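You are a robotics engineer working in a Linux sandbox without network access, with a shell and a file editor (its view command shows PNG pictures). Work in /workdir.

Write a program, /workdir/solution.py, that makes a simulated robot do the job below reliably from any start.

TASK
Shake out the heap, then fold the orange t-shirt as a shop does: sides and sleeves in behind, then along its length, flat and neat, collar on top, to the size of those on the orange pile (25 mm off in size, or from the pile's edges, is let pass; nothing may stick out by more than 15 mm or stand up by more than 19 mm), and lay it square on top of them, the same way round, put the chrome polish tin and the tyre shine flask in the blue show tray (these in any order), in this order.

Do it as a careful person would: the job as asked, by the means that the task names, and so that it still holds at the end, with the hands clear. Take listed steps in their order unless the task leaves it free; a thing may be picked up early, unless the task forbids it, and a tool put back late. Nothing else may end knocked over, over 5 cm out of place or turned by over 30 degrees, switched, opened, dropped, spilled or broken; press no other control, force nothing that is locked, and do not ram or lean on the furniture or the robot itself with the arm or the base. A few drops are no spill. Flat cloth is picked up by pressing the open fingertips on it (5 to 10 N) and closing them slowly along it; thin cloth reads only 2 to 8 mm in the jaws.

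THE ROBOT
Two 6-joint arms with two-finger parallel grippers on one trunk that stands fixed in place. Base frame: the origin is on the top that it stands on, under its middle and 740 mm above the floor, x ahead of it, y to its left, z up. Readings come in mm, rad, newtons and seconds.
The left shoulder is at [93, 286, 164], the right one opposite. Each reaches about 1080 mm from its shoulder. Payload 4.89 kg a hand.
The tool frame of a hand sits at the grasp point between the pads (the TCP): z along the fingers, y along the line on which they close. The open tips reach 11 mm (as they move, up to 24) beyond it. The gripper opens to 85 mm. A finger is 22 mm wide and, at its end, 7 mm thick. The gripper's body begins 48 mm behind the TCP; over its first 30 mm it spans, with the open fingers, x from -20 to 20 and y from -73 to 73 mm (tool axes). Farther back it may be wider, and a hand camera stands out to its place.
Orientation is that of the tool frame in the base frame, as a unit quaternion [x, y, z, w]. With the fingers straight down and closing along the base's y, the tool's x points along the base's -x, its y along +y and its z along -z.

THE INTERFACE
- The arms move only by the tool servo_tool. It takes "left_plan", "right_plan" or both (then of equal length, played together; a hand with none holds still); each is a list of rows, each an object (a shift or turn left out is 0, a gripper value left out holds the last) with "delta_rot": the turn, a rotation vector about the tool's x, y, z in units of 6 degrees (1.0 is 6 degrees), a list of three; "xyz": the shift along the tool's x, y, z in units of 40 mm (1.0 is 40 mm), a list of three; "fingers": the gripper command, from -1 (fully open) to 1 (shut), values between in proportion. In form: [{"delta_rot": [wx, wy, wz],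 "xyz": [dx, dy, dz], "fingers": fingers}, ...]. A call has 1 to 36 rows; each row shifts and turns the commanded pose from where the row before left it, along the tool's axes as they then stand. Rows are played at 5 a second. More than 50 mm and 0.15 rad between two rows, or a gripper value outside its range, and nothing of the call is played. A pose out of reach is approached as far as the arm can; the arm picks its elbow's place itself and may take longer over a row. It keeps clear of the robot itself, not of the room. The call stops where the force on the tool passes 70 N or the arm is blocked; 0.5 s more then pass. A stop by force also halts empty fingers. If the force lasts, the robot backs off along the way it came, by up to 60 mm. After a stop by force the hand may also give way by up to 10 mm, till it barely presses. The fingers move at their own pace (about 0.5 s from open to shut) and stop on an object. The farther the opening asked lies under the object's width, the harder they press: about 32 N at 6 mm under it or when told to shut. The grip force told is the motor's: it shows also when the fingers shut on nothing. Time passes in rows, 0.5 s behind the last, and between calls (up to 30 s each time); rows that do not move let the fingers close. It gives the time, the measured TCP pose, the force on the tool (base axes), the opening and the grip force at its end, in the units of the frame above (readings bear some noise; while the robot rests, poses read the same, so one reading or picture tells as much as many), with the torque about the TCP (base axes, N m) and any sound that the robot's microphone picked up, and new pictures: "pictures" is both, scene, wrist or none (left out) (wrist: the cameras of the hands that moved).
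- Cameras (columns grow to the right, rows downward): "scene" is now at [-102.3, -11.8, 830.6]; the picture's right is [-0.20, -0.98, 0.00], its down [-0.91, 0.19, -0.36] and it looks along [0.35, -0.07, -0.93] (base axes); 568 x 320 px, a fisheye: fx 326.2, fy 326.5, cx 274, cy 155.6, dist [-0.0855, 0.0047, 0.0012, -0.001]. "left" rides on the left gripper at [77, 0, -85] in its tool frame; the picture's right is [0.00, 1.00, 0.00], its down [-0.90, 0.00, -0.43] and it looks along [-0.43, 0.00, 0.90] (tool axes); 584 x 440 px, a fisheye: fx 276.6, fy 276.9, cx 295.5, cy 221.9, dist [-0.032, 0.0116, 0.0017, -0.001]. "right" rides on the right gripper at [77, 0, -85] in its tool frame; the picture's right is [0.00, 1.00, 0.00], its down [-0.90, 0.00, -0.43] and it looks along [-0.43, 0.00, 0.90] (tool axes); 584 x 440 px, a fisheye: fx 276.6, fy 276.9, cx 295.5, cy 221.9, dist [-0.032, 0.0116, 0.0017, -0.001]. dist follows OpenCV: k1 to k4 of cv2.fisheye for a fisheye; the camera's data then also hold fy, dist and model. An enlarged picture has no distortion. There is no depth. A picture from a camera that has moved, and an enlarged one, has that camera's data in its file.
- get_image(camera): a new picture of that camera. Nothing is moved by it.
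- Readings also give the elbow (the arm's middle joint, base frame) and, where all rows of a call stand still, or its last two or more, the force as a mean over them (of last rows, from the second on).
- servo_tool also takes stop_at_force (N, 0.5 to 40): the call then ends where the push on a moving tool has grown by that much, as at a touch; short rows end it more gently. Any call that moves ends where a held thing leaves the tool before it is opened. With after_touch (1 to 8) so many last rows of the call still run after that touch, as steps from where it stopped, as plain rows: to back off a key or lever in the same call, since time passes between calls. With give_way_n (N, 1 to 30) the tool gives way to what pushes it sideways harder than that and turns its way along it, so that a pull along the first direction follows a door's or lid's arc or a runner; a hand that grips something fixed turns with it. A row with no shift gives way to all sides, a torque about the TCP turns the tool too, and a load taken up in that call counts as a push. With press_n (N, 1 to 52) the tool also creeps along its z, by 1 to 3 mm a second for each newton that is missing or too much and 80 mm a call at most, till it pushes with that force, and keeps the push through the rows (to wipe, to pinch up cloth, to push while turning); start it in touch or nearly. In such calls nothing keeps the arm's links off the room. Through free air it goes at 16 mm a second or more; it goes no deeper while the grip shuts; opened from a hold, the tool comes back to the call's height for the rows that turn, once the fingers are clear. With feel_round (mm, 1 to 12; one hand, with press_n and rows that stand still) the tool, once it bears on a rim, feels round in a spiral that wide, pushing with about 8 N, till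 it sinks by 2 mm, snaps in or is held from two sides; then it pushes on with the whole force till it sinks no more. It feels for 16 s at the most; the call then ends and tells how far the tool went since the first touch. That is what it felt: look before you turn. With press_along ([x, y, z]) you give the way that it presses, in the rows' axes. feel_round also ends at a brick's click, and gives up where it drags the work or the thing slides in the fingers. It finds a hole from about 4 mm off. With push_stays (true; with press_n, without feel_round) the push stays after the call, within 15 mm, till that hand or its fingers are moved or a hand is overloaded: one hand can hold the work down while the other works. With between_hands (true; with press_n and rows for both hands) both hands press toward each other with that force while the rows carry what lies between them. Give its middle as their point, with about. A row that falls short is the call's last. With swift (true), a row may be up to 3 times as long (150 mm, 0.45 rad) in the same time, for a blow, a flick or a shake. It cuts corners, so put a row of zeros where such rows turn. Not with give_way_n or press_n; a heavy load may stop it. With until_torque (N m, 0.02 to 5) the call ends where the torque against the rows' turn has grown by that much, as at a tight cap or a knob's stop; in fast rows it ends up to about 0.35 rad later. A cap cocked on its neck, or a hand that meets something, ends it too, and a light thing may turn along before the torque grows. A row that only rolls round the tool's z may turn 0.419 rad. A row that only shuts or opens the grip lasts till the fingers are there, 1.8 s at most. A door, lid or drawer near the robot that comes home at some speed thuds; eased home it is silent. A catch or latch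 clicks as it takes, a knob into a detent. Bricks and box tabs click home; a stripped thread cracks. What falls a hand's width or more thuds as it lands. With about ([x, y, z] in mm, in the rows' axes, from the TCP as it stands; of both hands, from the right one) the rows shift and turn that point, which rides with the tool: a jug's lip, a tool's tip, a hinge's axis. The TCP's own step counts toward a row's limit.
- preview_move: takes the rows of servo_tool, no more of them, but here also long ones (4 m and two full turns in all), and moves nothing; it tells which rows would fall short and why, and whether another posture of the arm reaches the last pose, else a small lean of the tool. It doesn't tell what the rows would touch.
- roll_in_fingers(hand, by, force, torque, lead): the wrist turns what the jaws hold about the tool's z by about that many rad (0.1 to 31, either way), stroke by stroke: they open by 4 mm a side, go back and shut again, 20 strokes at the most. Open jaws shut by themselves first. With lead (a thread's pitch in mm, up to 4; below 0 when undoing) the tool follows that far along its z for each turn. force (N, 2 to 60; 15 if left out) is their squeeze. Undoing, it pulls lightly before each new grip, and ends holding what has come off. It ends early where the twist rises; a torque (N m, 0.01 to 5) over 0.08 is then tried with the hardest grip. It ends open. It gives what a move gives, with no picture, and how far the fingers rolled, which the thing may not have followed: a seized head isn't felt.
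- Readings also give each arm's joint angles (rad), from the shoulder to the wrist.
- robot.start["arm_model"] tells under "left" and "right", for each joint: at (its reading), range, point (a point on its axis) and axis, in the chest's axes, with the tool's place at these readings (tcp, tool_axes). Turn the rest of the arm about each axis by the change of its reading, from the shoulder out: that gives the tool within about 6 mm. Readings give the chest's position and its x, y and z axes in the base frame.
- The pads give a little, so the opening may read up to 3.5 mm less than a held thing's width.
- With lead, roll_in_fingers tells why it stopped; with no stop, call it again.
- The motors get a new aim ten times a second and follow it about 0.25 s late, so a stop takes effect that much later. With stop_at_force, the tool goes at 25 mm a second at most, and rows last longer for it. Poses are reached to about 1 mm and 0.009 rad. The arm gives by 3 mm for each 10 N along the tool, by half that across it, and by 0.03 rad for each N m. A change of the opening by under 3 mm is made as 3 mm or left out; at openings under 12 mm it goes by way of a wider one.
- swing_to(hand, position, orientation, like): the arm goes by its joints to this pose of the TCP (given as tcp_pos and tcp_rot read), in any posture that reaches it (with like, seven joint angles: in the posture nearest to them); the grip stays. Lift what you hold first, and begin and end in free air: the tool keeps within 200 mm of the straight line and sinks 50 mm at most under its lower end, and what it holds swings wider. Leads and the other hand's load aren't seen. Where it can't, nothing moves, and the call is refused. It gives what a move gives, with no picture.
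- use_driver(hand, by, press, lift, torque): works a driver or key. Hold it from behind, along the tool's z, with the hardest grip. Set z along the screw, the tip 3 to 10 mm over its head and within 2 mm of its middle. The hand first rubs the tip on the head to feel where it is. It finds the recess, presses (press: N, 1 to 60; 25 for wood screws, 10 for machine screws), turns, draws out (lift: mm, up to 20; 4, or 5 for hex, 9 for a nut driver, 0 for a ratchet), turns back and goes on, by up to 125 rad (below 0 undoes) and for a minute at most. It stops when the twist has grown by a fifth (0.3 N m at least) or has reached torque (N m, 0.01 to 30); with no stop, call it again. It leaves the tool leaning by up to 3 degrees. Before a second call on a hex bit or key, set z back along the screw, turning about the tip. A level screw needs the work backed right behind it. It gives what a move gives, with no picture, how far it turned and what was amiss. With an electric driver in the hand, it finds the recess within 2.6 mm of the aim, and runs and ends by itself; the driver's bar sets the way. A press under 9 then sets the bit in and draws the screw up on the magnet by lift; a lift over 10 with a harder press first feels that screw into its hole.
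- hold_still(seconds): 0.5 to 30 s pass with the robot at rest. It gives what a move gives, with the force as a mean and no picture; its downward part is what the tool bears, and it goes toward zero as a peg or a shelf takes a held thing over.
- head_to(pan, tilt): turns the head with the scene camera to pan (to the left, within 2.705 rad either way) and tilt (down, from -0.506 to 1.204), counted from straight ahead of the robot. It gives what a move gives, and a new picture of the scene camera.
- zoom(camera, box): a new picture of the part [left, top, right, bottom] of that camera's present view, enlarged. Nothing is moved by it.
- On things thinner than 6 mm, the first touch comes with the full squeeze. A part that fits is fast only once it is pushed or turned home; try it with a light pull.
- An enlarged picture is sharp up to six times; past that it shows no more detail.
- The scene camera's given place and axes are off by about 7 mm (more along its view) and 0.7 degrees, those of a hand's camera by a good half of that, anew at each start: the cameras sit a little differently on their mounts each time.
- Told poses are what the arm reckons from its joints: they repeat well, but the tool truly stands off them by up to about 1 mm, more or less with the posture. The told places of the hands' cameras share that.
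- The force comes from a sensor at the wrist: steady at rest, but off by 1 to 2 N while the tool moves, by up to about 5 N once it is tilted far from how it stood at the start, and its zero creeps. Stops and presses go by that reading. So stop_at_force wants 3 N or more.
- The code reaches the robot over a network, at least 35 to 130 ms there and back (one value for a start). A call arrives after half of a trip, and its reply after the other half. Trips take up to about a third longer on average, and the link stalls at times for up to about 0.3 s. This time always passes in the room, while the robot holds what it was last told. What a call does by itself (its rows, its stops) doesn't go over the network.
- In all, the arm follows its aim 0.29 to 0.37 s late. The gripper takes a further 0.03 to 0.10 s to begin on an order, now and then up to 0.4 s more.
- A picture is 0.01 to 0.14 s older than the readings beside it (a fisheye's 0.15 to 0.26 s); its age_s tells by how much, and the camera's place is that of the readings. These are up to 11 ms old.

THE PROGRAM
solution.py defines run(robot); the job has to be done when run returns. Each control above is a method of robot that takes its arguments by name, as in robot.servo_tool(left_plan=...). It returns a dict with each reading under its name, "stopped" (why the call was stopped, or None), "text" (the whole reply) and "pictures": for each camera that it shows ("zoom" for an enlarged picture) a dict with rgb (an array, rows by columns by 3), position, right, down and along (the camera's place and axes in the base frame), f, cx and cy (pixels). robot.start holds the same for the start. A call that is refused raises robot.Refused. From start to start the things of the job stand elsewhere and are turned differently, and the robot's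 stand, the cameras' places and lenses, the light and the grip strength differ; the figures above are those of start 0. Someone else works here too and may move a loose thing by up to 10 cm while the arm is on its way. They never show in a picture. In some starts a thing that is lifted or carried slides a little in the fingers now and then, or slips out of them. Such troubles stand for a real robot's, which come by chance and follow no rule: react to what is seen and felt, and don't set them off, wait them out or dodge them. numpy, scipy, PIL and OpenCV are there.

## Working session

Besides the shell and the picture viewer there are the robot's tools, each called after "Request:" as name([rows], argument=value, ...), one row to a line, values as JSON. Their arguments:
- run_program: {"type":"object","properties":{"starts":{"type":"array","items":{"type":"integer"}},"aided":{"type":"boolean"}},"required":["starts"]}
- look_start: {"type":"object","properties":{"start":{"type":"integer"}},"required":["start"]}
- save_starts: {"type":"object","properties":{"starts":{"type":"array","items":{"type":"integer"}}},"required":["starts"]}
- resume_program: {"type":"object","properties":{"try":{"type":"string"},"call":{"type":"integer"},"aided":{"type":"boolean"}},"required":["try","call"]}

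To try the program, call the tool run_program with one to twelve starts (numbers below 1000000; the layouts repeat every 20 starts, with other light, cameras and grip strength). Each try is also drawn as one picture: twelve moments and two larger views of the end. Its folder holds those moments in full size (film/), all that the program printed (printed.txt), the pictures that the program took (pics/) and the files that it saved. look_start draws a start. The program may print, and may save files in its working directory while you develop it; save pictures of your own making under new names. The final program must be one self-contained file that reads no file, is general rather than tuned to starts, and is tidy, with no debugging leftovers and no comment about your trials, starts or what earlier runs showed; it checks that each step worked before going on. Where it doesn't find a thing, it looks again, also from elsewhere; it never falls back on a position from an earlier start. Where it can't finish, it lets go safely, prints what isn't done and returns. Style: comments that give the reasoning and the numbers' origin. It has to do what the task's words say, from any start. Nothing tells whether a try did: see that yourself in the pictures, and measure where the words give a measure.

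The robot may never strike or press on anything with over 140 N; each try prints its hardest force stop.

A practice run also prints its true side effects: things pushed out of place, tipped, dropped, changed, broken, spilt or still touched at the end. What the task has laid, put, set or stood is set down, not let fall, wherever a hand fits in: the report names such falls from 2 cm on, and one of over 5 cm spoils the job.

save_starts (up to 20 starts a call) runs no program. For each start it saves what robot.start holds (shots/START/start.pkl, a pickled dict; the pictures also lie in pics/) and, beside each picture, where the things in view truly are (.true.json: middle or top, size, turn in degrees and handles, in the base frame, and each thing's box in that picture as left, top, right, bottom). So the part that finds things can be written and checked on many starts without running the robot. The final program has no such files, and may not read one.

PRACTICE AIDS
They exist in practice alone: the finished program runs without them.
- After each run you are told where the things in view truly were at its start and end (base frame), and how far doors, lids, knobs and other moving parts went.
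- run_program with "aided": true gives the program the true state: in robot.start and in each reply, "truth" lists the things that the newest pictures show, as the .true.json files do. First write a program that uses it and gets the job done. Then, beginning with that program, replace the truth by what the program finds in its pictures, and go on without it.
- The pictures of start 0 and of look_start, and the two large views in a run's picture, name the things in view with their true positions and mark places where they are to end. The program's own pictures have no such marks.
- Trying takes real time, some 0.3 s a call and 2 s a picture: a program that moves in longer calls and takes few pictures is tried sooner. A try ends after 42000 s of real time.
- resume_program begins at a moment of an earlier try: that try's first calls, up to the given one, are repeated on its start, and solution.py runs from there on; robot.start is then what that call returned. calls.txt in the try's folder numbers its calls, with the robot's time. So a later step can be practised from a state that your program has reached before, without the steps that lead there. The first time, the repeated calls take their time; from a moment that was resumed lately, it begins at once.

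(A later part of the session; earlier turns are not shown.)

```bash
cd /workdir; cat w/p2.py
```

```text
# -------------------------------------------------------------------------------------- pictures

# The shirt lying flat, measured from above: x across from its middle, y from the hem.
HALF_WIDTH, LENGTH = 229, 667
COLLAR_X = (0, 40, 75, 90, 352)  # its top edge: the neck's middle, the collar's point, the shoulder's slope
COLLAR_Y = (-20, -17, 0, -14, -152)
PILE_WIDTH, PILE_LENGTH, PILE_TOP = 286, 372, 39
TRAY_TOP, TRAY_FLOOR, BOARD_TOP = 30, 4, 10
TIN_WIDTH, TIN_HEIGHT = 52, 36
FLASK_WIDTH, FLASK_DEPTH, FLASK_SHOULDER, FLASK_HEIGHT = 44, 30, 85, 103


class Box:
    """A rectangle on the bench. `axis` runs along its length."""

    def __init__(self, middle, axis, width, length):
        self.middle, self.axis, self.width, self.length = middle, axis, width, length
        self.across = right_of(axis)

    @classmethod
    def around(cls, points):
        middle, (a, b), degrees = cv2.minAreaRect(points.astype(np.float32))
        axis = heading(degrees * DEG) if a > b else left_of(heading(degrees * DEG))
        return cls(vec(*middle), axis if axis[1] > 0 else -axis, min(a, b), max(a, b))

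    def point(self, x, y):
        return self.middle + x * self.across + y * self.axis

    def corners(self, margin=0):
        x, y = self.width / 2 + margin, self.length / 2 + margin
        return np.array([self.point(x, y), self.point(-x, y), self.point(-x, -y), self.point(x, -y)])

    def outside(self, points):
        """How far points lie outside; negative within."""
        d = points - self.middle
        return np.maximum(np.abs(d @ self.across) - self.width / 2, np.abs(d @ self.axis) - self.length / 2)


class Picture:
    """An enlarged picture of a hand's camera; those have no distortion."""

    def __init__(self, picture, shift):
        self.rgb, self.f, self.centre = picture["rgb"], picture["f"], vec(picture["cx"], picture["cy"])
        self.position = TO_BENCH.apply(picture["position"]) + shift
        self.axes = TO_BENCH.apply([picture[k] for k in ("right", "down", "along")])

    def pixels(self, points):
        d = (points - self.position) @ self.axes.T
        return self.centre + self.f * d[..., :2] / np.maximum(d[..., 2:], 1)

    def seen_on(self, points, z, plane):
        """Where points at height z appear on a map of another plane."""
        eye = self.position
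        return eye[:2] + (points - eye[:2]) * (eye[2] - plane) / (eye[2] - z)


class Map:
    """A picture redrawn to scale on the level plane at height z, its colours relative to the grey bench."""

    def __init__(self, picture, z, low, high, cell=1.5):
        self.picture, self.z, self.low, self.cell = picture, z, vec(*low), cell
        self.places = np.stack(np.meshgrid(*(np.arange(a, b, cell) for a, b in zip(low, high))), -1)
        pixels = picture.pixels(np.dstack([self.places, np.full(self.places.shape[:2], z)])).astype(np.float32)
        rgb = cv2.GaussianBlur(cv2.remap(picture.rgb, pixels, None, cv2.INTER_LINEAR), (3, 3), 0) + 1.0
        whole = picture.rgb[::4, ::4].reshape(-1, 3) + 1.0
        green, blue = whole[:, 1] / whole[:, 0], whole[:, 2] / whole[:, 0]
        grey = whole[(green > 0.84) & (blue > 0.68) & (blue < 1.3) & (whole[:, 0] > 70)]
        self.rgb = rgb / (np.median(grey, 0) if len(grey) else 128)
        self.seen = rgb.sum(-1) > 4
        self.green, self.blue = self.rgb[..., 1] / self.rgb[..., 0], self.rgb[..., 2] / self.rgb[..., 0]

    def cells(self, points):
        return np.round((points - self.low) / self.cell).astype(np.int32)

    def disc(self, diameter):
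        return cv2.getStructuringElement(cv2.MORPH_ELLIPSE, (int(diameter / self.cell) | 1,) * 2)

    def is_plain(self):
        return (np.abs(self.green - 1) < 0.08) & (np.abs(self.blue - 1) < 0.17) & self.seen

    def is_blue(self):
        return (self.blue > 1.8) & (self.blue > 1.25 * self.green)

    def is_green(self):
        return (self.green > 1.3) & (self.green > 1.3 * self.blue)

    def is_wood(self):
        return (self.green > 0.7) & (self.green < 0.92) & (self.blue > 0.35) & (self.blue < 0.75)

    def is_orange(self):
        # The cloth has green/red 0.48, and 0.69 where it blurs half into the bench. Parts of the
        # wooden floor reach that too, so the looser test only counts right beside plain cloth.
        sure = cv2.morphologyEx(np.uint8((self.green < 0.6) & (self.blue < 0.42)), cv2.MORPH_OPEN, self.disc(7))
        return (self.green < 0.69) & (self.blue < 0.55) & (cv2.dilate(sure, self.disc(13)) > 0)

    def blobs(self, mask, least_area, bridge=3):
        """The patches of a mask, largest first, with holes filled and gaps up to `bridge` closed."""
        mask = cv2.morphologyEx(np.uint8(mask), cv2.MORPH_CLOSE, self.disc(bridge))
        mask = cv2.morphologyEx(mask, cv2.MORPH_OPEN, self.disc(5))
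        contours, _ = cv2.findContours(mask, cv2.RETR_EXTERNAL, cv2.CHAIN_APPROX_NONE)
        contours = [c for c in contours if cv2.contourArea(c) * self.cell ** 2 > least_area]
        return [Blob(self, c) for c in sorted(contours, key=cv2.contourArea, reverse=True)]

    def hidden_by(self, box, height):
        """The cells that a thing of that height covers in this picture."""
        corners = box.corners(8)
        seen = np.vstack([self.picture.seen_on(corners, z, self.z) for z in (0, height)])
        mask = np.zeros(self.seen.shape, np.uint8)
        return cv2.fillConvexPoly(mask, cv2.convexHull(self.cells(seen)), 1) > 0


class Blob:
    """A patch on a map."""

    def __init__(self, chart, contour):
        self.map = chart
        self.mask = cv2.drawContours(np.zeros(chart.seen.shape, np.uint8), [contour], -1, 1, -1) > 0
        self.outline = chart.low + contour[:, 0] * chart.cell
        self.points = chart.places[self.mask]
        self.middle, self.area = self.points.mean(0), len(self.points) * chart.cell ** 2
        self.box = Box.around(self.outline)
        self.fill = self.area / (self.box.width * self.box.length)

    def extreme(self, direction):
        return self.outline[np.argmax(self.outline @ direction)]

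    def edge(self, start, direction):
        """Where the patch ends on the line through `start`, going along `direction`."""
        d = self.outline - start
        along = (d @ direction)[np.abs(d @ left_of(direction)) < 3]
        if not len(along):
            raise Trouble("the shirt's outline is not where it should be")
        return start + along.max() * direction

    def inward(self, point):
        """The direction from a point of the outline into the patch."""
        return unit(self.points[norm(self.points - point) < 45].mean(0) - point)

    def print_middle(self):
        """The middle of the white print, which is on the shirt's front; None if it doesn't show."""
        white = self.mask & (self.map.green > 0.8) & (self.map.rgb[..., 1] > 0.95)
        white &= cv2.erode(np.uint8(self.mask), self.map.disc(25)) > 0
        # Its white parts cover about 5000 mm^2.
        return self.map.places[white].mean(0) if white.sum() * self.map.cell ** 2 > 2500 else None

    def collar(self, axis, left=100, right=130):
        """The point midway between the collar's points, and how badly the outline there fits (mm)."""
        x, y = self.outline @ right_of(axis), self.outline @ axis
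        bins = np.round((x - x.min()) / 3).astype(int)
        top = np.full(bins.max() + 1, -1e3)
        np.maximum.at(top, bins, y)
        offsets = np.arange(-left // 3, right // 3)
        shape = np.interp(np.abs(offsets) * 3, COLLAR_X, COLLAR_Y)
        heights = top[np.clip(np.arange(len(top))[:, None] + offsets, 0, len(top) - 1)] - shape
        level = np.median(heights, 1)
        misfit = np.minimum(np.abs(heights - level[:, None]), 15).mean(1) + 1e3 * (level < y.max() - 35)
        best = int(np.argmin(misfit))
        return (x.min() + 3 * best) * right_of(axis) + level[best] * axis, misfit[best]


def bench_edges(chart):
    """v of the bench's right and left edge: the widest band in which its grey shows."""
    share = chart.is_plain()[:, np.abs(chart.places[0, :, 0] - 560) < 220].mean(1)
    ends = np.flatnonzero(np.diff(np.r_[0, share > 0.12, 0])).reshape(-1, 2)
    if not len(ends):
        raise Trouble("the bench is not in view")
    return chart.low[1] + ends[np.argmax(np.diff(ends)), :] * chart.cell


def as_diagonal(shirt):
    """Grips for the shoulder and the hem corner of one side, if the shirt lies as lay_diagonal leaves it.

    The sleeve that hung free then lies flat at the near left, its top edge running away from the robot.
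    """
    corner, cuff = shirt.extreme(vec(0, -1)), shirt.extreme(vec(-1, 1))
    ring = shirt.outline[np.abs(norm(shirt.outline - cuff) - 168) < 3]  # 168: from the cuff to the shoulder
    if not len(ring):
        return None
    shoulder = ring[np.argmax(ring @ vec(1, 1))]
    top_edge = unit(shoulder - cuff)
    bulge = (shirt.edge((cuff + shoulder) / 2, left_of(top_edge)) - cuff) @ left_of(top_edge)
    square = norm(shirt.edge(cuff + 25 * top_edge, right_of(top_edge)) - cuff)
    # The cuff is 135 wide with the armpit's notch behind it, and the side is 580 long when taut.
    if abs(angle_of(top_edge)) < 40 * DEG and abs(bulge) < 15 and square > 90 and 380 < norm(shoulder - corner) < 600:
        return shoulder + 15 * shirt.inward(shoulder), corner + 18 * shirt.inward(corner)
    return None


def as_flat(shirt):
    """The collar's middle, the far hem corner and the shirt's axis, if its far half lies flat."""
    corner, axis = shirt.extreme(vec(1, -1)), vec(0, 1)
    for _ in range(2):
        collar, misfit = shirt.collar(axis)
        diagonal = norm(collar - corner)
        if not 640 < diagonal < 735:  # 705 when all of it is on the bench
            return None
        axis = heading(angle_of(collar - corner) - np.arcsin(HALF_WIDTH / diagonal))
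    across = right_of(axis)
    hem = (shirt.edge(corner - 200 * across, -axis) - corner) @ axis
    side = (shirt.edge(corner + 200 * axis, across) - corner) @ across
    if misfit < 6 and abs(hem) < 35 and abs(side) < 30 and shirt.area > 330 * 600:
        return collar, corner, axis
    return None


def as_folded(shirt):
    """The rectangle of a shirt whose sides are tucked in, and how far its long edges stray from it."""
    axis = max(shirt.box.axis, shirt.box.across, -shirt.box.across, key=lambda d: d[1])
    for _ in range(2):
        along = (shirt.outline - shirt.middle) @ axis
        # The shoulders slope for the top 35 mm, and the other end's corners are rounded.
        stations = shirt.middle + np.outer(np.linspace(along.min() + 40, along.max() - 65, 9), axis)
        near, far = (np.array([shirt.edge(s, side * right_of(axis)) for s in stations]) for side in (-1, 1))
        centres = (near + far) / 2
        axis = unit(centres[5:].mean(0) - centres[:4].mean(0))
    middle, across = centres.mean(0), right_of(axis)
    bottom = np.mean([shirt.edge(middle + x * across, -axis) for x in np.linspace(-80, 80, 5)], 0) @ axis
    top = (shirt.outline @ axis).max()
    box = Box(middle + ((top + bottom) / 2 - middle @ axis) * axis, axis, norm(far - near).mean(), top - bottom)
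    return box, max(np.abs(box.outside(np.vstack([near, far]))).max(), box.outside(shirt.outline).max())


def find_tray(picture, near):
    chart = Map(picture, TRAY_TOP, near - 250, near + 250)
    return next((b.box for b in chart.blobs(chart.is_blue(), 1.5e4, 9) if 110 < b.box.width < 160), None)


def find_flask(picture, near):
    """The flask's green shoulders. Its sides show as well unless the camera is right above it."""
    chart = Map(picture, BOARD_TOP + FLASK_SHOULDER, near - 250, near + 250, 1)
    return next((b.box for b in chart.blobs(chart.is_green(), 500, 25)), None)


def find_tin(picture, near):
    """The tin's lid mirrors the room, so it is known by its round rim rather than by a colour."""
    chart = Map(picture, BOARD_TOP + TIN_HEIGHT, near - 250, near + 250, 1)
    shade = cv2.GaussianBlur(np.log(chart.rgb), (0, 0), 1)
    slope_v, slope_u = np.gradient(shade, axis=(0, 1))
    rim = []
    for d in heading(np.arange(0, 360, 10) * DEG).T:
        outward, sideways = (np.abs(slope_u * a + slope_v * b).max(-1) for a, b in (d, left_of(d)))
        edge = cv2.dilate(np.clip((outward - sideways) / 0.03, 0, 1), chart.disc(3))
        rim.append(np.roll(edge, -np.round(TIN_WIDTH / 2 * d[::-1]).astype(int), (0, 1)))
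    score = cv2.GaussianBlur(np.mean(rim, 0), (0, 0), 1)
    best = np.unravel_index(np.argmax(score), score.shape)
    return Box(chart.places[best], vec(0, 1), TIN_WIDTH, TIN_WIDTH) if score[best] > 0.6 else None
```

```bash
cd /workdir; sed -n 1,420p w/p3.py
```

```text
# ----------------------------------------------------------------------------------------- grips

FINGER = 7  # thick at its tip, and 22 wide
ACROSS_SHIRT = {L: -90 * DEG, R: 90 * DEG}  # yaws that close the jaws along u, with the cameras turned outward
STRIP_THICKNESS, PACKET_THICKNESS = 7, 14  # 4 and 8 sheets, as they read in the jaws
PIN_INSET = 36


def pinch(hand, at, yaw, gap):
    """The poses, from open to shut, that gather a ridge of cloth between the fingertips."""
    lean = Pose.of(vec(*at, 0), within_reach(hand, Pose(at, 0, yaw), gap)[1]).lean
    if norm(lean) > 0.5 * DEG:
        # Both tips must bear on the cloth, so a hand that has to lean closes across its lean.
        outward = angle_of(at - FOOT[hand])
        yaw, lean = outward, unit(lean) * (norm(lean) + 3 * DEG)
        at = at + unit(lean) * 11 * min(1, norm(lean) / 0.3)
    # Two sheets lie 3.4 high, and 2 deeper makes the 7 N that the pinch wants.
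    return [Pose(at, 1.4 + 11 * np.sin(norm(lean)), yaw, lean, gap * share) for share in (1, 0.7, 0.4, 0, 0)]


def scoop(edge, inward, yaw, thickness):
    """The poses that take a folded edge with all its layers.

    The inner fingertip pins the cloth while the outer one sweeps along the bench and in under it.
    """
    poses = []
    for gap in (60, 44, 30, 20, thickness):
        lean = np.arcsin(thickness / (gap + FINGER))
        at = edge + inward * (PIN_INSET - (gap + FINGER) / 2 * np.cos(lean))
        poses.append(Pose(at, (thickness + FINGER * np.sin(lean)) / 2 - 1.5, yaw, lean * inward, gap))
    return poses + [poses[-1].but(gap=0)]


def turned(pose, turn):
    return Pose.of(pose.tips, turn * pose.rotation)


# ------------------------------------------------------------------------------------------- job

VIEW = [146, 0, 446, 300]  # the part of a hand's picture that the fingers leave free
CAMERA_BEHIND = 77
OVERVIEW = Pose((500, -130), 620, 0)  # from here the left camera sees the bench's whole width
PARKED = Pose((60, -480), 390, 45 * DEG)  # here the right arm is out of that view

FOLD_LINE = 140  # from the shirt's middle
STRIP_WIDTH = 275
FOLD_FROM_COLLAR = 362
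CARRY_FROM_COLLAR = 115
Z_HANG, Z_TURN, Z_BEYOND = 500, 250, 55
TUCK_HEIGHT = 160
NOSE_UP = 35 * DEG
CARRY_REACH = 1015
MOST_ACTIONS = 25


class Job:
    def __init__(self, robot):
        self.robot, self.arms = robot, Arms(robot)
        self.shift = np.zeros(3)

    # ---- looking

    def picture(self, hand):
        self.robot.hold_still(seconds=0.5)  # a picture is up to 0.26 s old
        zoom = self.robot.zoom(camera=hand, box=VIEW)["pictures"]["zoom"]
        return Picture(zoom, self.shift * (hand == L))

    def withdraw(self, left):
        """Lifts both hands, parks the right one and brings the left one to a pose."""
        now = {hand: self.arms.pose(hand) for hand in (L, R)}
        ways = {hand: [pose.but(z=max(pose.z, 190), gap=OPEN)] for hand, pose in now.items()}
        ways[L] += [left.but(z=min(left.z, max(now[L].z, 390))), left]
        ways[R] += [PARKED.but(at=(250, -480), z=340)] * int(norm(now[R].at - PARKED.at) > 250) + [PARKED]
        self.arms.move(ways, 140)

    def survey(self):
        """Finds the bench's edges, the pile, and the free lane between it and the things by the robot."""
        self.withdraw(OVERVIEW)
        ahead = self.picture(L)
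        # Turned half round about itself, the camera errs the opposite way, which reveals its error.
        self.arms.move({L: [OVERVIEW.but(at=2 * ahead.position[:2] - OVERVIEW.at, yaw=-180 * DEG)]}, 140)
        behind = self.picture(L)
        a, b = (np.float32(np.log(Map(p, 10, (180 + m, -480 + m), (680 - m, 60 - m), 1).blue))
                for p, m in ((ahead, 25), (behind, 0)))
        self.shift = (vec(*cv2.minMaxLoc(cv2.matchTemplate(b, a, cv2.TM_CCOEFF_NORMED))[3], 25) - 25) / 2
        ahead.position += self.shift
        behind.position -= self.shift

        self.right_edge, self.left_edge = bench_edges(Map(ahead, 0, (200, -600), (900, 450)))
        chart = Map(behind, BOARD_TOP, (60, self.right_edge + 8), (400, 60))
        things = chart.blobs(chart.is_blue(), 5000) + chart.blobs(chart.is_wood(), 3000)
        chart = Map(ahead, PILE_TOP, (400, self.right_edge), (1100, self.left_edge))
        orange = chart.blobs(chart.is_orange(), 3e4)
        if not things or not orange:
            raise Trouble("the tray, the board or the pile is not in view")
        self.things_end = max(blob.outline[:, 0].max() for blob in things)
        self.things_middle = np.mean([blob.middle for blob in things], 0)
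        self.home = self.pile = self.find_pile(max(orange, key=lambda blob: blob.middle[0]).middle)
        self.lane = (self.things_end + self.home.corners()[:, 0].min()) / 2

    def find_pile(self, near, top=PILE_TOP, beside=None):
        """The pile seen from right above, where none of its sides show. `beside` is a box to ignore."""
        for _ in range(3):
            self.withdraw(Pose(near + vec(CAMERA_BEHIND - 60, 0), 440, 0))
            chart = Map(self.picture(L), top, near - 300, near + 300)
            mask = chart.is_orange() & ~(chart.hidden_by(beside, PILE_TOP) if beside else False)
            for blob in chart.blobs(mask, 5e4)[:1]:
                if norm(blob.box.middle - near) < 45 and abs(blob.box.length - PILE_LENGTH) < 60:
                    self.pile_seen = blob
                    return Box(blob.box.middle, blob.box.axis, PILE_WIDTH, PILE_LENGTH)
                near = blob.box.middle
        raise Trouble("the pile can't be made out")

    def find_shirt(self):
        for side in (0, -120, 120):
            self.withdraw(OVERVIEW.but(at=OVERVIEW.at + vec(0, side)))
            chart = Map(self.picture(L), 8, (160, self.right_edge + 2), (940, self.left_edge - 2))
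            for shirt in chart.blobs(chart.is_orange() & ~chart.hidden_by(self.pile, PILE_TOP), 1.5e4, 9):
                return shirt
        raise Trouble("the shirt is not on the bench")

    # ---- taking hold of cloth and letting go

    def take(self, grips, force=7):
        """Comes down with open fingers, corrects the height by the force felt, and closes."""
        arms = self.arms
        ways = {}
        for hand, (first, *_) in grips.items():
            now = arms.pose(hand)
            halfway = now.towards(first, 0.6).but(z=max(0.6 * now.z, 200), gap=first.gap)
            ways[hand] = [halfway, first.but(z=first.z + 120), first.but(z=first.z + 55)]
        arms.move(ways, [140, 140, 70])
        free = {hand: arms.push(hand) for hand in grips}
        arms.move({hand: [poses[0].but(z=poses[0].z + 15), poses[0]] for hand, poses in grips.items()}, [45, 20])
        closing = {}
        for hand, poses in grips.items():
            # The arm gives 0.3 mm for each N.
            rise = np.clip(0.3 * (arms.push(hand) - free[hand] - force), -2.5, 12)
            offset = arms.pose(hand).z - poses[0].z + rise
            closing[hand] = [pose.but(z=pose.z + offset) for pose in poses]
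        arms.move(closing)
        for hand in grips:
            if arms.gap(hand) < 1.2:
                raise Trouble(f"the {hand} hand caught no cloth")

    def lay(self, ways, opening, step=48):
        """Follows the ways, then goes through each hand's opening poses and lifts clear."""
        count = len(ways[L])
        ways = {hand: ways[hand] + poses + [poses[-1].but(z=poses[-1].z + 45)] for hand, poses in opening.items()}
        self.arms.move(ways, list(np.broadcast_to(step, count)) + [48] * (len(ways[L]) - count))

    def lay_pinched(self, ways, step=48):
        ends = {hand: way[-1] for hand, way in ways.items()}
        self.lay(ways, {hand: [end.but(z=end.z + dz, gap=40) for dz in (1, 2, 4)] for hand, end in ends.items()}, step)

    def put_down(self):
        """After a mishap: lays whatever cloth is still held into the lane, and opens both hands."""
        spots = {L: (self.lane + 70, self.right_edge + 430), R: (self.lane - 70, self.right_edge + 150)}
        now = {hand: self.arms.pose(hand) for hand in (L, R)}
        ways = {hand: [pose.but(z=max(pose.z, 300))] for hand, pose in now.items()}
        holding = [hand for hand in (L, R) if self.arms.asked[hand] < 20 and self.arms.gap(hand) > 1.2]
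        if holding and max(now[hand].z for hand in holding) > 40:
            for hand in (L, R):
                over = Pose(spots[hand], 450, ACROSS_SHIRT[hand])
                ways[hand] += [over, over.but(z=30) if hand in holding else over]
            self.arms.move(ways, 90)
        self.arms.move({hand: [self.arms.pose(hand).but(gap=50)] * 2 for hand in (L, R)})

    # ---- from the heap to the flat shirt

    def shake_out(self, shirt):
        """Hangs the shirt from its most outlying tip, shakes it and takes its lowest corner too."""
        outline = shirt.outline[self.pile.outside(shirt.outline) > 50]
        tip = outline[np.argmax(norm(outline - shirt.middle))]
        inward = shirt.inward(tip)
        self.take({L: pinch(L, tip + 18 * inward, wrap(angle_of(inward) + 65 * DEG, np.pi) - 65 * DEG, 70)}, 6)

        # Its diagonal is 777 long, so at 860 it hangs free.
        spot = vec(self.lane + 15, self.right_edge + 250)
        high = Pose(spot, 860, ACROSS_SHIRT[L], 60 * DEG * unit(spot - FOOT[L]))
        low = high.but(z=770)
        foot, line = vec(self.lane - 45, self.right_edge + 70), heading(77 * DEG)
        left = [self.arms.pose(L).but(z=180), high.but(z=580, lean=(0, 0)), high] + [low, low, high, high] * 2
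        left += [Pose(foot, z, high.yaw) for z in (830, 765)]
        # Lowered at 45 degrees, the cloth is laid down from its lowest corner on without being dragged.
        left += [Pose(foot + s * line, 765 - s, high.yaw) for s in (120, 260, 450)]
        above = Pose(foot + 20 * line, 240, angle_of(line))
        waiting = above.but(at=foot - vec(260, 40), z=330)
        right = [PARKED] * (len(left) - 3) + [waiting, waiting.towards(above, 0.3), above]
        self.arms.move({L: left, R: right}, [100, 100, 100] + [120] * 8 + [100, 70, 70, 70, 70])

        chart = Map(self.picture(R), 5, (foot[0] - 150, self.right_edge + 2), foot + vec(190, 280))
        for tail in chart.blobs(chart.is_orange(), 1500, 9)[:1]:
            corner = tail.extreme(-line)
            self.take({R: pinch(R, corner + 18 * tail.inward(corner), angle_of(line), 60)})
            # A shirt that hung shorter than its diagonal has touched down later.
            return self.lay_diagonal(735 - max((corner - foot) @ line - 80, 0))
        raise Trouble("the shirt's lowest corner is not in view")

    def lay_diagonal(self, span):
        """Held by a sleeve and the opposite hem corner, the other sleeve hangs lowest and is laid out flat."""
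        lane, edge = self.lane, self.right_edge
        hang, onward = vec(max(lane - 420, 115), min(edge + 418, -62)), heading(-70 * DEG)
        stages = [  # the right hand's place and height; from it to the left hand: angle, share of the span
            (self.arms.pose(R).at, 260, 75, 0.75), ((lane - 255, edge + 180), 540, 47, 0.9), (hang, 520, 20, 1),
            (hang - 20 * onward, 450, 20, 1), (hang + 220 * onward, 210, 20, 1),
            ((lane - 150, edge + 110), 110, 33, 0.65), ((lane - 110, edge + 50), 12, 43, 0.46)]
        right = [Pose(at, z, 35 * DEG) for at, z, _, _ in stages]
        left = [Pose(at + span * share * heading(degrees * DEG), z, -145 * DEG) for at, z, degrees, share in stages]
        left[0], left[-1] = left[0].but(z=420, yaw=-110 * DEG), left[-1].but(z=22)
        self.lay_pinched({L: left, R: right}, [80, 80, 80, 55, 55, 55, 55])

    def lay_flat(self, shoulder, corner):
        """Hangs the shirt from one side and lays it down towards the robot, the held side last."""
        self.take({L: pinch(L, shoulder, ACROSS_SHIRT[L], 45), R: pinch(R, corner, ACROSS_SHIRT[R], 45)})
        hem = min(self.right_edge + 15, -430)  # the left hand has to get past its own foot
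        v = {R: hem, L: hem + 550}
        far = min(self.home.corners()[:, 0].min() + 15, 740)
        # The hands stop short of the things by the robot; the pleat that this leaves falls out later.
        beside_foot = FOOT[L][0] + np.sqrt(max(FOOT_CLEARANCE ** 2 - (FOOT[L][1] - v[L]) ** 2, 0))
        last = {R: max(far - 440, self.things_end + 45)}
        last[L] = max(far - 440, self.things_end + 15, beside_foot if beside_foot > FOOT[L][0] else 0)
        ways = {}
        # The far sleeve hangs 120 lower than the body. It touches down first, further out, and so lies outward.
        for hand, first in ((L, far + 105), (R, min(far - 40, 650))):
            stages = [(first - 130, 600), (first, 565), (far, 440), (far - 220, 210), (0, 30), (0, 6)]
            now = self.arms.pose(hand)
            ways[hand] = [now.but(z=180)] + [Pose((max(u, last[hand]), v[hand]), z, now.yaw) for u, z in stages]
        self.lay_pinched(ways, [90, 90, 80, 55, 55, 55, 48])

    # ---- folding

    def strip_site(self, span):
        """Where the hands are to end the side fold: the right one's place, and the way to the left one."""
        def drawback(site):
            hem, axis = site
            shoulder = hem + span * axis
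            turning_point = shoulder - (STRIP_WIDTH + Z_BEYOND) * right_of(axis)
            clashes = (FOOT_CLEARANCE - norm(turning_point - FOOT[L]),
                       30 - self.pile.outside(hem + np.outer(np.arange(0, span + 30, 20), axis)).min())
            return 10 * np.maximum(clashes, 0).sum() + hem[0] + 100 * axis[0] + 0.04 * (self.right_edge + 10 - hem[1]) ** 2

        least = max(self.things_end + 65, 340) + STRIP_WIDTH
        return min(((vec(least + du, self.right_edge + dv), heading(degrees * DEG)) for du in range(0, 130, 10)
                    for dv in range(10, -50, -5) for degrees in range(78, 91, 2)), key=drawback)

    def fold_sides(self, shoulder, hem):
        """Folds both sides in behind, holding the far fold line at the shoulder and the hem.

        Hanging from that line, the far side drops behind the body by itself. The near side is laid down
        first, towards the robot; the hands then turn back and lay the body over it.
        """
        self.take({L: pinch(L, shoulder, ACROSS_SHIRT[L], 40), R: pinch(R, hem, ACROSS_SHIRT[R], 40)})
        span = norm(shoulder - hem) + 12  # a slight pull keeps the fold straight
        end, axis = self.strip_site(span)
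        across, w = right_of(axis), STRIP_WIDTH
        stages = [(-130, 330), (-70, Z_HANG + 15), (-70, Z_HANG), (-w - Z_BEYOND, Z_TURN), (-140, 110), (-40, 27), (0, 6)]
        ways = {}
        for hand, y in ((L, span), (R, 0)):
            now = self.arms.pose(hand)
            ways[hand] = [now.but(at=now.at - 50 * across + 0.01 * (y - span / 2) * axis, z=120)]
            ways[hand] += [Pose(end + y * axis + x * across, z, now.yaw) for x, z in stages]
        self.lay_pinched(ways, [60, 80, 80, 10, 48, 48, 48, 30])

    def fold_length(self, strip, edges):
        """Lifts the strip a little at the fold's place and rolls it back over its own hem end."""
        axis, across = strip.axis, strip.across
        grips = {hand: scoop(edges[hand], side * across, ACROSS_SHIRT[hand] + angle_of(across), STRIP_THICKNESS)
                 for hand, side in ((L, -1), (R, 1))}
        self.take(grips, 5)
        tail, h = strip.length - FOLD_FROM_COLLAR, TUCK_HEIGHT
        # Moving towards the collar first drags the hem along, so that the fold will end on the bench.
        back = (self.right_edge + 20 - min(edge[1] for edge in edges.values())) / axis[1]
        hem = back + tail + 20
        ahead = hem + tail + 25 - h
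        stages = [(25, h / 2), (0.7 * h, h), (ahead, h), (hem - 150, h), (back + 35, 0.45 * h), (back, 10)]
        ways = {hand: [poses[-1].but(at=poses[-1].at + y * axis, z=poses[-1].z + z) for y, z in stages]
                for hand, poses in grips.items()}
        self.lay(ways, {hand: [pose.but(at=pose.at + back * axis, z=pose.z + 10) for pose in poses[-2::-1]]
                        for hand, poses in grips.items()})

    # ---- onto the pile

    def slide_pile(self, goal):
        """Moves the pile in one stroke of the open fingers against a long side."""
        pile = self.pile
        shift, turn = goal.middle - pile.middle, wrap(angle_of(goal.axis) - angle_of(pile.axis))
        side = -np.sign(shift @ pile.across)
        # Pushed off its middle by c, a sliding box turns by c / 127^2 for each mm; 127 is its mean radius.
        offset = np.clip(side * 127 ** 2 * turn / norm(shift), -115, 115)

        def fingers(share, distance, z):
            box = Box(pile.middle + share * shift, heading(angle_of(pile.axis) + share * turn), 0, 0)
            # From the robot's side the hand leans, so that only its tips touch, below what lies on top.
            lean = 20 * DEG * box.across * (side < 0)
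            return Pose(box.point(side * (PILE_WIDTH / 2 + 10 + distance), offset), z, angle_of(box.across), lean, OPEN)

        self.arms.move({L: [fingers(0, 25, 220), fingers(0, 25, 80)]}, 120)
        self.arms.move({L: [fingers(0, 25, 9)] + [fingers(share, 0, 9) for share in np.linspace(0, 1, 5)]
                        + [fingers(1, 20, 9), fingers(1, 25, 90)]}, [35] + [13] * 5 + [25, 45])

    def bring_pile_in_reach(self, packet):
        """The right arm can't reach over the pile where it stands, so it is drawn closer for a moment."""
        def reach(pile):
            ends = (-packet.length / 2 - 10, packet.length / 2 - CARRY_FROM_COLLAR)
            return max(norm(pile.point(PIN_INSET - packet.width / 2, y) - FOOT[R]) for y in ends)

        def drawback(goal):
            rim = np.array([goal.point(-goal.width / 2, y) for y in np.linspace(-0.5, 0.5, 20) * goal.length])
            clashes = (reach(goal) - CARRY_REACH, 12 - packet.outside(rim).min(),
                       50 - goal.outside(packet.point(packet.width / 2, packet.length / 2 - CARRY_FROM_COLLAR)))
            return np.maximum(clashes, 0).sum() + 0.05 * norm(goal.middle - pile.middle)

        for _ in range(2):
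            pile = self.pile
            if reach(pile) < CARRY_REACH + 15:
                return
            start = angle_of(pile.axis)
            goals = [Box(pile.middle + travel * left_of(heading(start + turn / 2)), heading(start + turn), pile.width, pile.length)
                     for travel in range(15, 220, 5) for turn in np.linspace(0, 115 * travel / 127 ** 2, 9)
                     if start + turn < 112 * DEG or turn == 0]
            goal = min(goals, key=drawback)
            self.slide_pile(goal)
            self.pile = self.find_pile(goal.middle, beside=packet)

    def stack(self, packet):
        """Carries the packet by its long sides, where the grips also hold its hem, and lays it on the pile."""
        pile, grip_y = self.pile, packet.length / 2 - CARRY_FROM_COLLAR
        sides = {L: 1, R: -1}

        def grips(box):
            return {hand: scoop(box.point(side * packet.width / 2, grip_y), -side * box.across,
                                angle_of(-box.axis), PACKET_THICKNESS) for hand, side in sides.items()}

        self.take(grips(packet), 5)
        tail = packet.length - CARRY_FROM_COLLAR
        between = Box((packet.middle + pile.middle) / 2, unit(packet.axis + pile.axis), 0, 0)
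        stages = [  # over which box, how far towards its collar, how high, and how much nose up
            (packet, -20, 110, 0.5), (packet, -90, tail + 30, 1), (between, -130, tail + 70, 1),
            (pile, -tail - 10, tail + 65, 1), (pile, -tail - 10, tail + PILE_TOP, 1),
            (pile, -90, PILE_TOP + 90, 1), (pile, 0, PILE_TOP + 25, 1), (pile, 0, PILE_TOP + 3, 0)]
        ways = {L: [], R: []}
        for box, y, z, nose in stages:
            for hand, poses in grips(box).items():
                pose = turned(poses[-1], Rotation.from_rotvec(nose * NOSE_UP * vec(*box.across, 0)))
                ways[hand].append(pose.but(at=pose.at + y * box.axis, z=pose.z + z))
        opening = {hand: [pose.but(z=pose.z + PILE_TOP + 3) for pose in poses[-2::-1]] for hand, poses in grips(pile).items()}
        self.lay(ways, opening)

    def return_pile(self):
        for _ in range(3):
            self.pile = self.find_pile(self.pile.middle, PILE_TOP + 10)
            if abs((self.home.middle - self.pile.middle) @ self.pile.across) < 12:
                break
            self.slide_pile(self.home)
            self.pile = self.home

    def next_action(self, shirt):
        """Does what the shirt's present shape calls for. True once it lies on the pile."""
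        diagonal, flat, printed = as_diagonal(shirt), as_flat(shirt), shirt.print_middle()
        if printed is not None and shirt.fill > 0.8:
            box, ragged = as_folded(shirt)
            neat = ragged < 30 and abs(box.width - PILE_WIDTH) < 35 and abs((printed - box.middle) @ box.across) < 35
            if neat and abs(box.length - PILE_LENGTH) < 45:
                self.bring_pile_in_reach(box)
                self.stack(box)
                return True
            if neat and abs(box.length - LENGTH) < 50:
                fold = box.point(0, box.length / 2 - FOLD_FROM_COLLAR)
                self.fold_length(box, {L: shirt.edge(fold, box.across), R: shirt.edge(fold, -box.across)})
                return False
        if flat:
            collar, corner, axis = flat
            across = right_of(axis)
            if printed is None:
                # Face down: laid towards the robot from its far side, it is turned over.
                self.lay_flat(shirt.edge(collar + 200 * across - 150 * axis, axis) - 15 * axis, corner + 18 * shirt.inward(corner))
            else:
                self.fold_sides(shirt.edge(collar + FOLD_LINE * across - 150 * axis, axis) - 16 * axis,
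                                shirt.edge(corner + (FOLD_LINE - HALF_WIDTH) * across + 100 * axis, -axis) + 16 * axis)
        elif diagonal:
            self.lay_flat(*diagonal)
        else:
            self.shake_out(shirt)
        return False

    def fold_shirt(self):
        for _ in range(MOST_ACTIONS):
            shirt = self.find_shirt()
            try:
                if self.next_action(shirt):
                    return self.return_pile()
            except Trouble as trouble:
                print("Once more, since", trouble)
                self.put_down()
        raise Trouble("the shirt would not fold neatly")

    # ---- the tin and the flask

    def locate(self, find, near, z):
        """Moves the right camera over a thing till it is seen from right above, first from higher up if need be."""
        def seen_from(spot, height):
            now = self.arms.pose(R)
            pose = Pose(spot + CAMERA_BEHIND * heading(PARKED.yaw), height, PARKED.yaw, gap=OPEN)
            self.arms.move({R: [now.but(z=max(now.z, 150)), pose]}, 110)
            return find(self.picture(R), spot)

        wider = [self.things_middle + offset for offset in ((0, 0), (0, -150), (0, 120), (120, -50))]
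        for _ in range(8):
            box = seen_from(near, z)
            while box is None and wider:
                box, near = seen_from(wider.pop(0), 400), None
            if box is None:
                break
            if near is not None and norm(box.middle - near) < 10:
                return box
            near = box.middle
        raise Trouble("it is nowhere in view")
```

```bash
cd /workdir; sed -n 420,900p w/p3.py; cat w/hx.py
```

```text
        raise Trouble("it is nowhere in view")

    def put_in_tray(self, find, width, grip_z, end):
        """Stands a thing in one half of the tray, gripped across `width` with the tips at height grip_z."""
        arms, near, tray = self.arms, self.things_middle, None
        for _ in range(5):
            tray = self.locate(find_tray, tray.middle if tray else near, 260)
            thing = self.locate(find, near, 170)
            near = thing.middle
            if tray.outside(thing.middle) < -width / 2:
                return
            # In the tray the camera stands out over the rim, away from the other half.
            yaw = wrap(angle_of(-end * tray.axis) + 25 * DEG) - 25 * DEG
            grip_yaw = yaw if find is find_tin else yaw + wrap(angle_of(thing.across) - yaw, np.pi)
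            if not -170 * DEG < grip_yaw < 120 * DEG:
                grip_yaw -= np.sign(grip_yaw) * np.pi
            grip = Pose(thing.middle, grip_z, grip_yaw, gap=OPEN)
            arms.move({R: [grip.but(z=170), grip.but(z=grip_z + 70)]})
            arms.move({R: [grip]}, 20, stop_at_force=5)
            if not arms.state["stopped"]:
                arms.move({R: [grip.but(gap=gap) for gap in (width + 10, width + 2, width - 5, width - 5)]})
            if abs(arms.gap(R) - width) < 4.5 and arms.state[R + "_gripper_force"] > 8:
                spot = tray.point(0, 38 * end)
                try:
                    # Carried just high enough to clear the rim and its neighbour.
                    clear = grip_z + BOARD_TOP + TIN_HEIGHT - 2
                    arms.move({R: [Pose(thing.middle, clear, grip_yaw), Pose(spot, clear, yaw), Pose(spot, grip_z + 28, yaw)]}, 30)
                    arms.move({R: [Pose(spot, grip_z - 12, yaw)]}, 8, stop_at_force=4)
                    near = spot
                except Trouble as trouble:
                    print("Once more, since", trouble)
            arms.move({R: [arms.pose(R).but(gap=max(width + 20, arms.gap(R)))] * 3})
        raise Trouble("it could not be stood in the tray")


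def run(robot):
    job = Job(robot)
    steps = {
        "looking the bench over": job.survey,
        "folding the t-shirt onto the pile": job.fold_shirt,
        "putting the flask in the tray": lambda: job.put_in_tray(find_flask, FLASK_WIDTH, 55, 1),
        "putting the tin in the tray": lambda: job.put_in_tray(find_tin, TIN_WIDTH, 22, -1),
        "clearing the hands": lambda: job.withdraw(OVERVIEW)}
    for done, step in enumerate(steps.values()):
        try:
            step()
        except (Trouble, robot.Refused) as trouble:
            print(f"Stopped, since {trouble}. Not done:", ", ".join(list(steps)[done:]))
            return


# ======================================================================== trial harness
import time, pickle, traceback
_LOG = open('log.txt', 'w'); _print = print
def print(*a, **k):
    _LOG.write(' '.join(str(x) for x in a) + '\n'); _LOG.flush()
np.set_printoptions(precision=1, suppress=True)
STARTPOS = [[523, 396], [624, 342], [548, 304], [461, 524], [495, 264], [552, 251], [520, 293], [537, 335], [575, 407], [482, 287], [529, 187], [610, 331], [543, 307], [570, 378], [497, 261], [501, 252], [502, 250], [540, 152], [526, 390], [571, 359]]
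def B3(p): return TO_BENCH.apply(p)
def I(p): return np.round(p).astype(int).tolist()
class Logged:
    def __init__(s, robot):
        s.r = robot; s.start = robot.start; s.Refused = robot.Refused; s.n = 0; s.T = {}; s.log = []; s.t0 = time.time(); s.lastT = None
        for th in reversed(robot.start.get('truth') or []): s.T[th['name']] = th
    def __getattr__(s, name):
        def call(**k):
            t = time.time(); o = getattr(s.r, name)(**k); s.n += 1
            for th in reversed(o.get('truth') or []): s.T[th['name']] = th
            line = '%3d %-10s %2d wall %5.1f' % (s.n, name, len(k.get('left_plan') or k.get('right_plan') or []), time.time() - t)
            if 'left_tcp_pos' in o:
                line += ' t=%.1f' % o['time_s']
                for h in (L, R):
                    if name == 'servo_tool' and h + '_plan' in k:
                        r = TO_BENCH * Rotation.from_quat(o[h + '_tcp_rot']); g = min(o[h + '_grip_width'], 85)
                        p = Pose.of(B3(o[h + '_tcp_pos']) + tip_reach(g) * r.apply(UP), r)
                        line += ' | %s %s y%d l%d w%.1f g%d F%s' % (h[0].upper(), p.tips, p.yaw / DEG, norm(p.lean) / DEG, g, o[h + '_gripper_force'], B3(o[h + '_contact_force']))
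            print(line, (o.get('stopped') or '')[:160])
            for l in o.get('text', '').split('\n'):
                if any(w in l for w in ('reach', 'sound', 'short', 'heard')): print('      !', l[:260])
            th = s.T.get('orange t-shirt')
            if th and th != s.lastT:
                s.lastT = th; print('      T', I(B3(th['own_corners'])), I(B3(th['neck'])), th['lies_open'], th['top_z'])
            s.log.append((s.n, name, '', {a: b for a, b in o.items() if a != 'pictures'}))
            pickle.dump(s.log, open('log.pkl', 'wb'))
            return o
        return call
def show(v):
    if isinstance(v, Box): return 'Box(%s %.1fdeg %dx%d)' % (v.middle, angle_of(v.axis) / DEG - 90, v.width, v.length)
    if isinstance(v, Blob): return 'Blob(%s area %d fill %.2f)' % (show(v.box), v.area, v.fill)
    if isinstance(v, (tuple, list)): return '(' + ', '.join(map(show, v)) + ')'
    if isinstance(v, dict): return show(list(v.values()))
    return getattr(v, '__name__', None) or str(v)
def traced(f):
    def g(self, *a, **k):
        print('==', f.__name__, show(a), 'min %.1f' % ((time.time() - self.robot.t0) / 60)); r = f(self, *a, **k)
        if r is not None: print('  ->', f.__name__, show(r))
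        return r
    return g
for _n in 'survey find_pile find_shirt put_down shake_out lay_diagonal lay_flat strip_site fold_sides fold_length slide_pile stack return_pile locate put_in_tray'.split():
    if hasattr(Job, _n): setattr(Job, _n, traced(getattr(Job, _n)))
def save_view(blob, name, pts=()):
    m = blob.map; im = np.ascontiguousarray(np.clip(m.rgb * 140, 0, 255).astype(np.uint8)[:, :, ::-1])
    cv2.polylines(im, [m.cells(blob.outline)], True, (0, 255, 0), 1)
    for p in pts: cv2.circle(im, tuple(int(x) for x in m.cells(p)), 3, (255, 0, 0), -1)
    cv2.imwrite('v_%s.png' % name, im.transpose(1, 0, 2)[::-1, ::-1])
def truth_box(t): return Box(B3(t['centre'])[:2], left_of(heading(wrap((t['yaw'] - 45) * DEG, np.pi))), *t['size'][:2])
def which(robot): return int(np.argmin(norm(np.array(STARTPOS) - robot.start['left_tcp_pos'][:2])))
def report(job):
    print('shift', job.shift, 'edges', job.right_edge, job.left_edge, 'things_end %.0f lane %.0f' % (job.things_end, job.lane), show(job.home))
    for n, t in job.robot.T.items():
        if t.get('size') and 'centre' in t: print('   truth', n, show(truth_box(t)), 'max u %.0f' % truth_box(t).corners()[:, 0].max())
```

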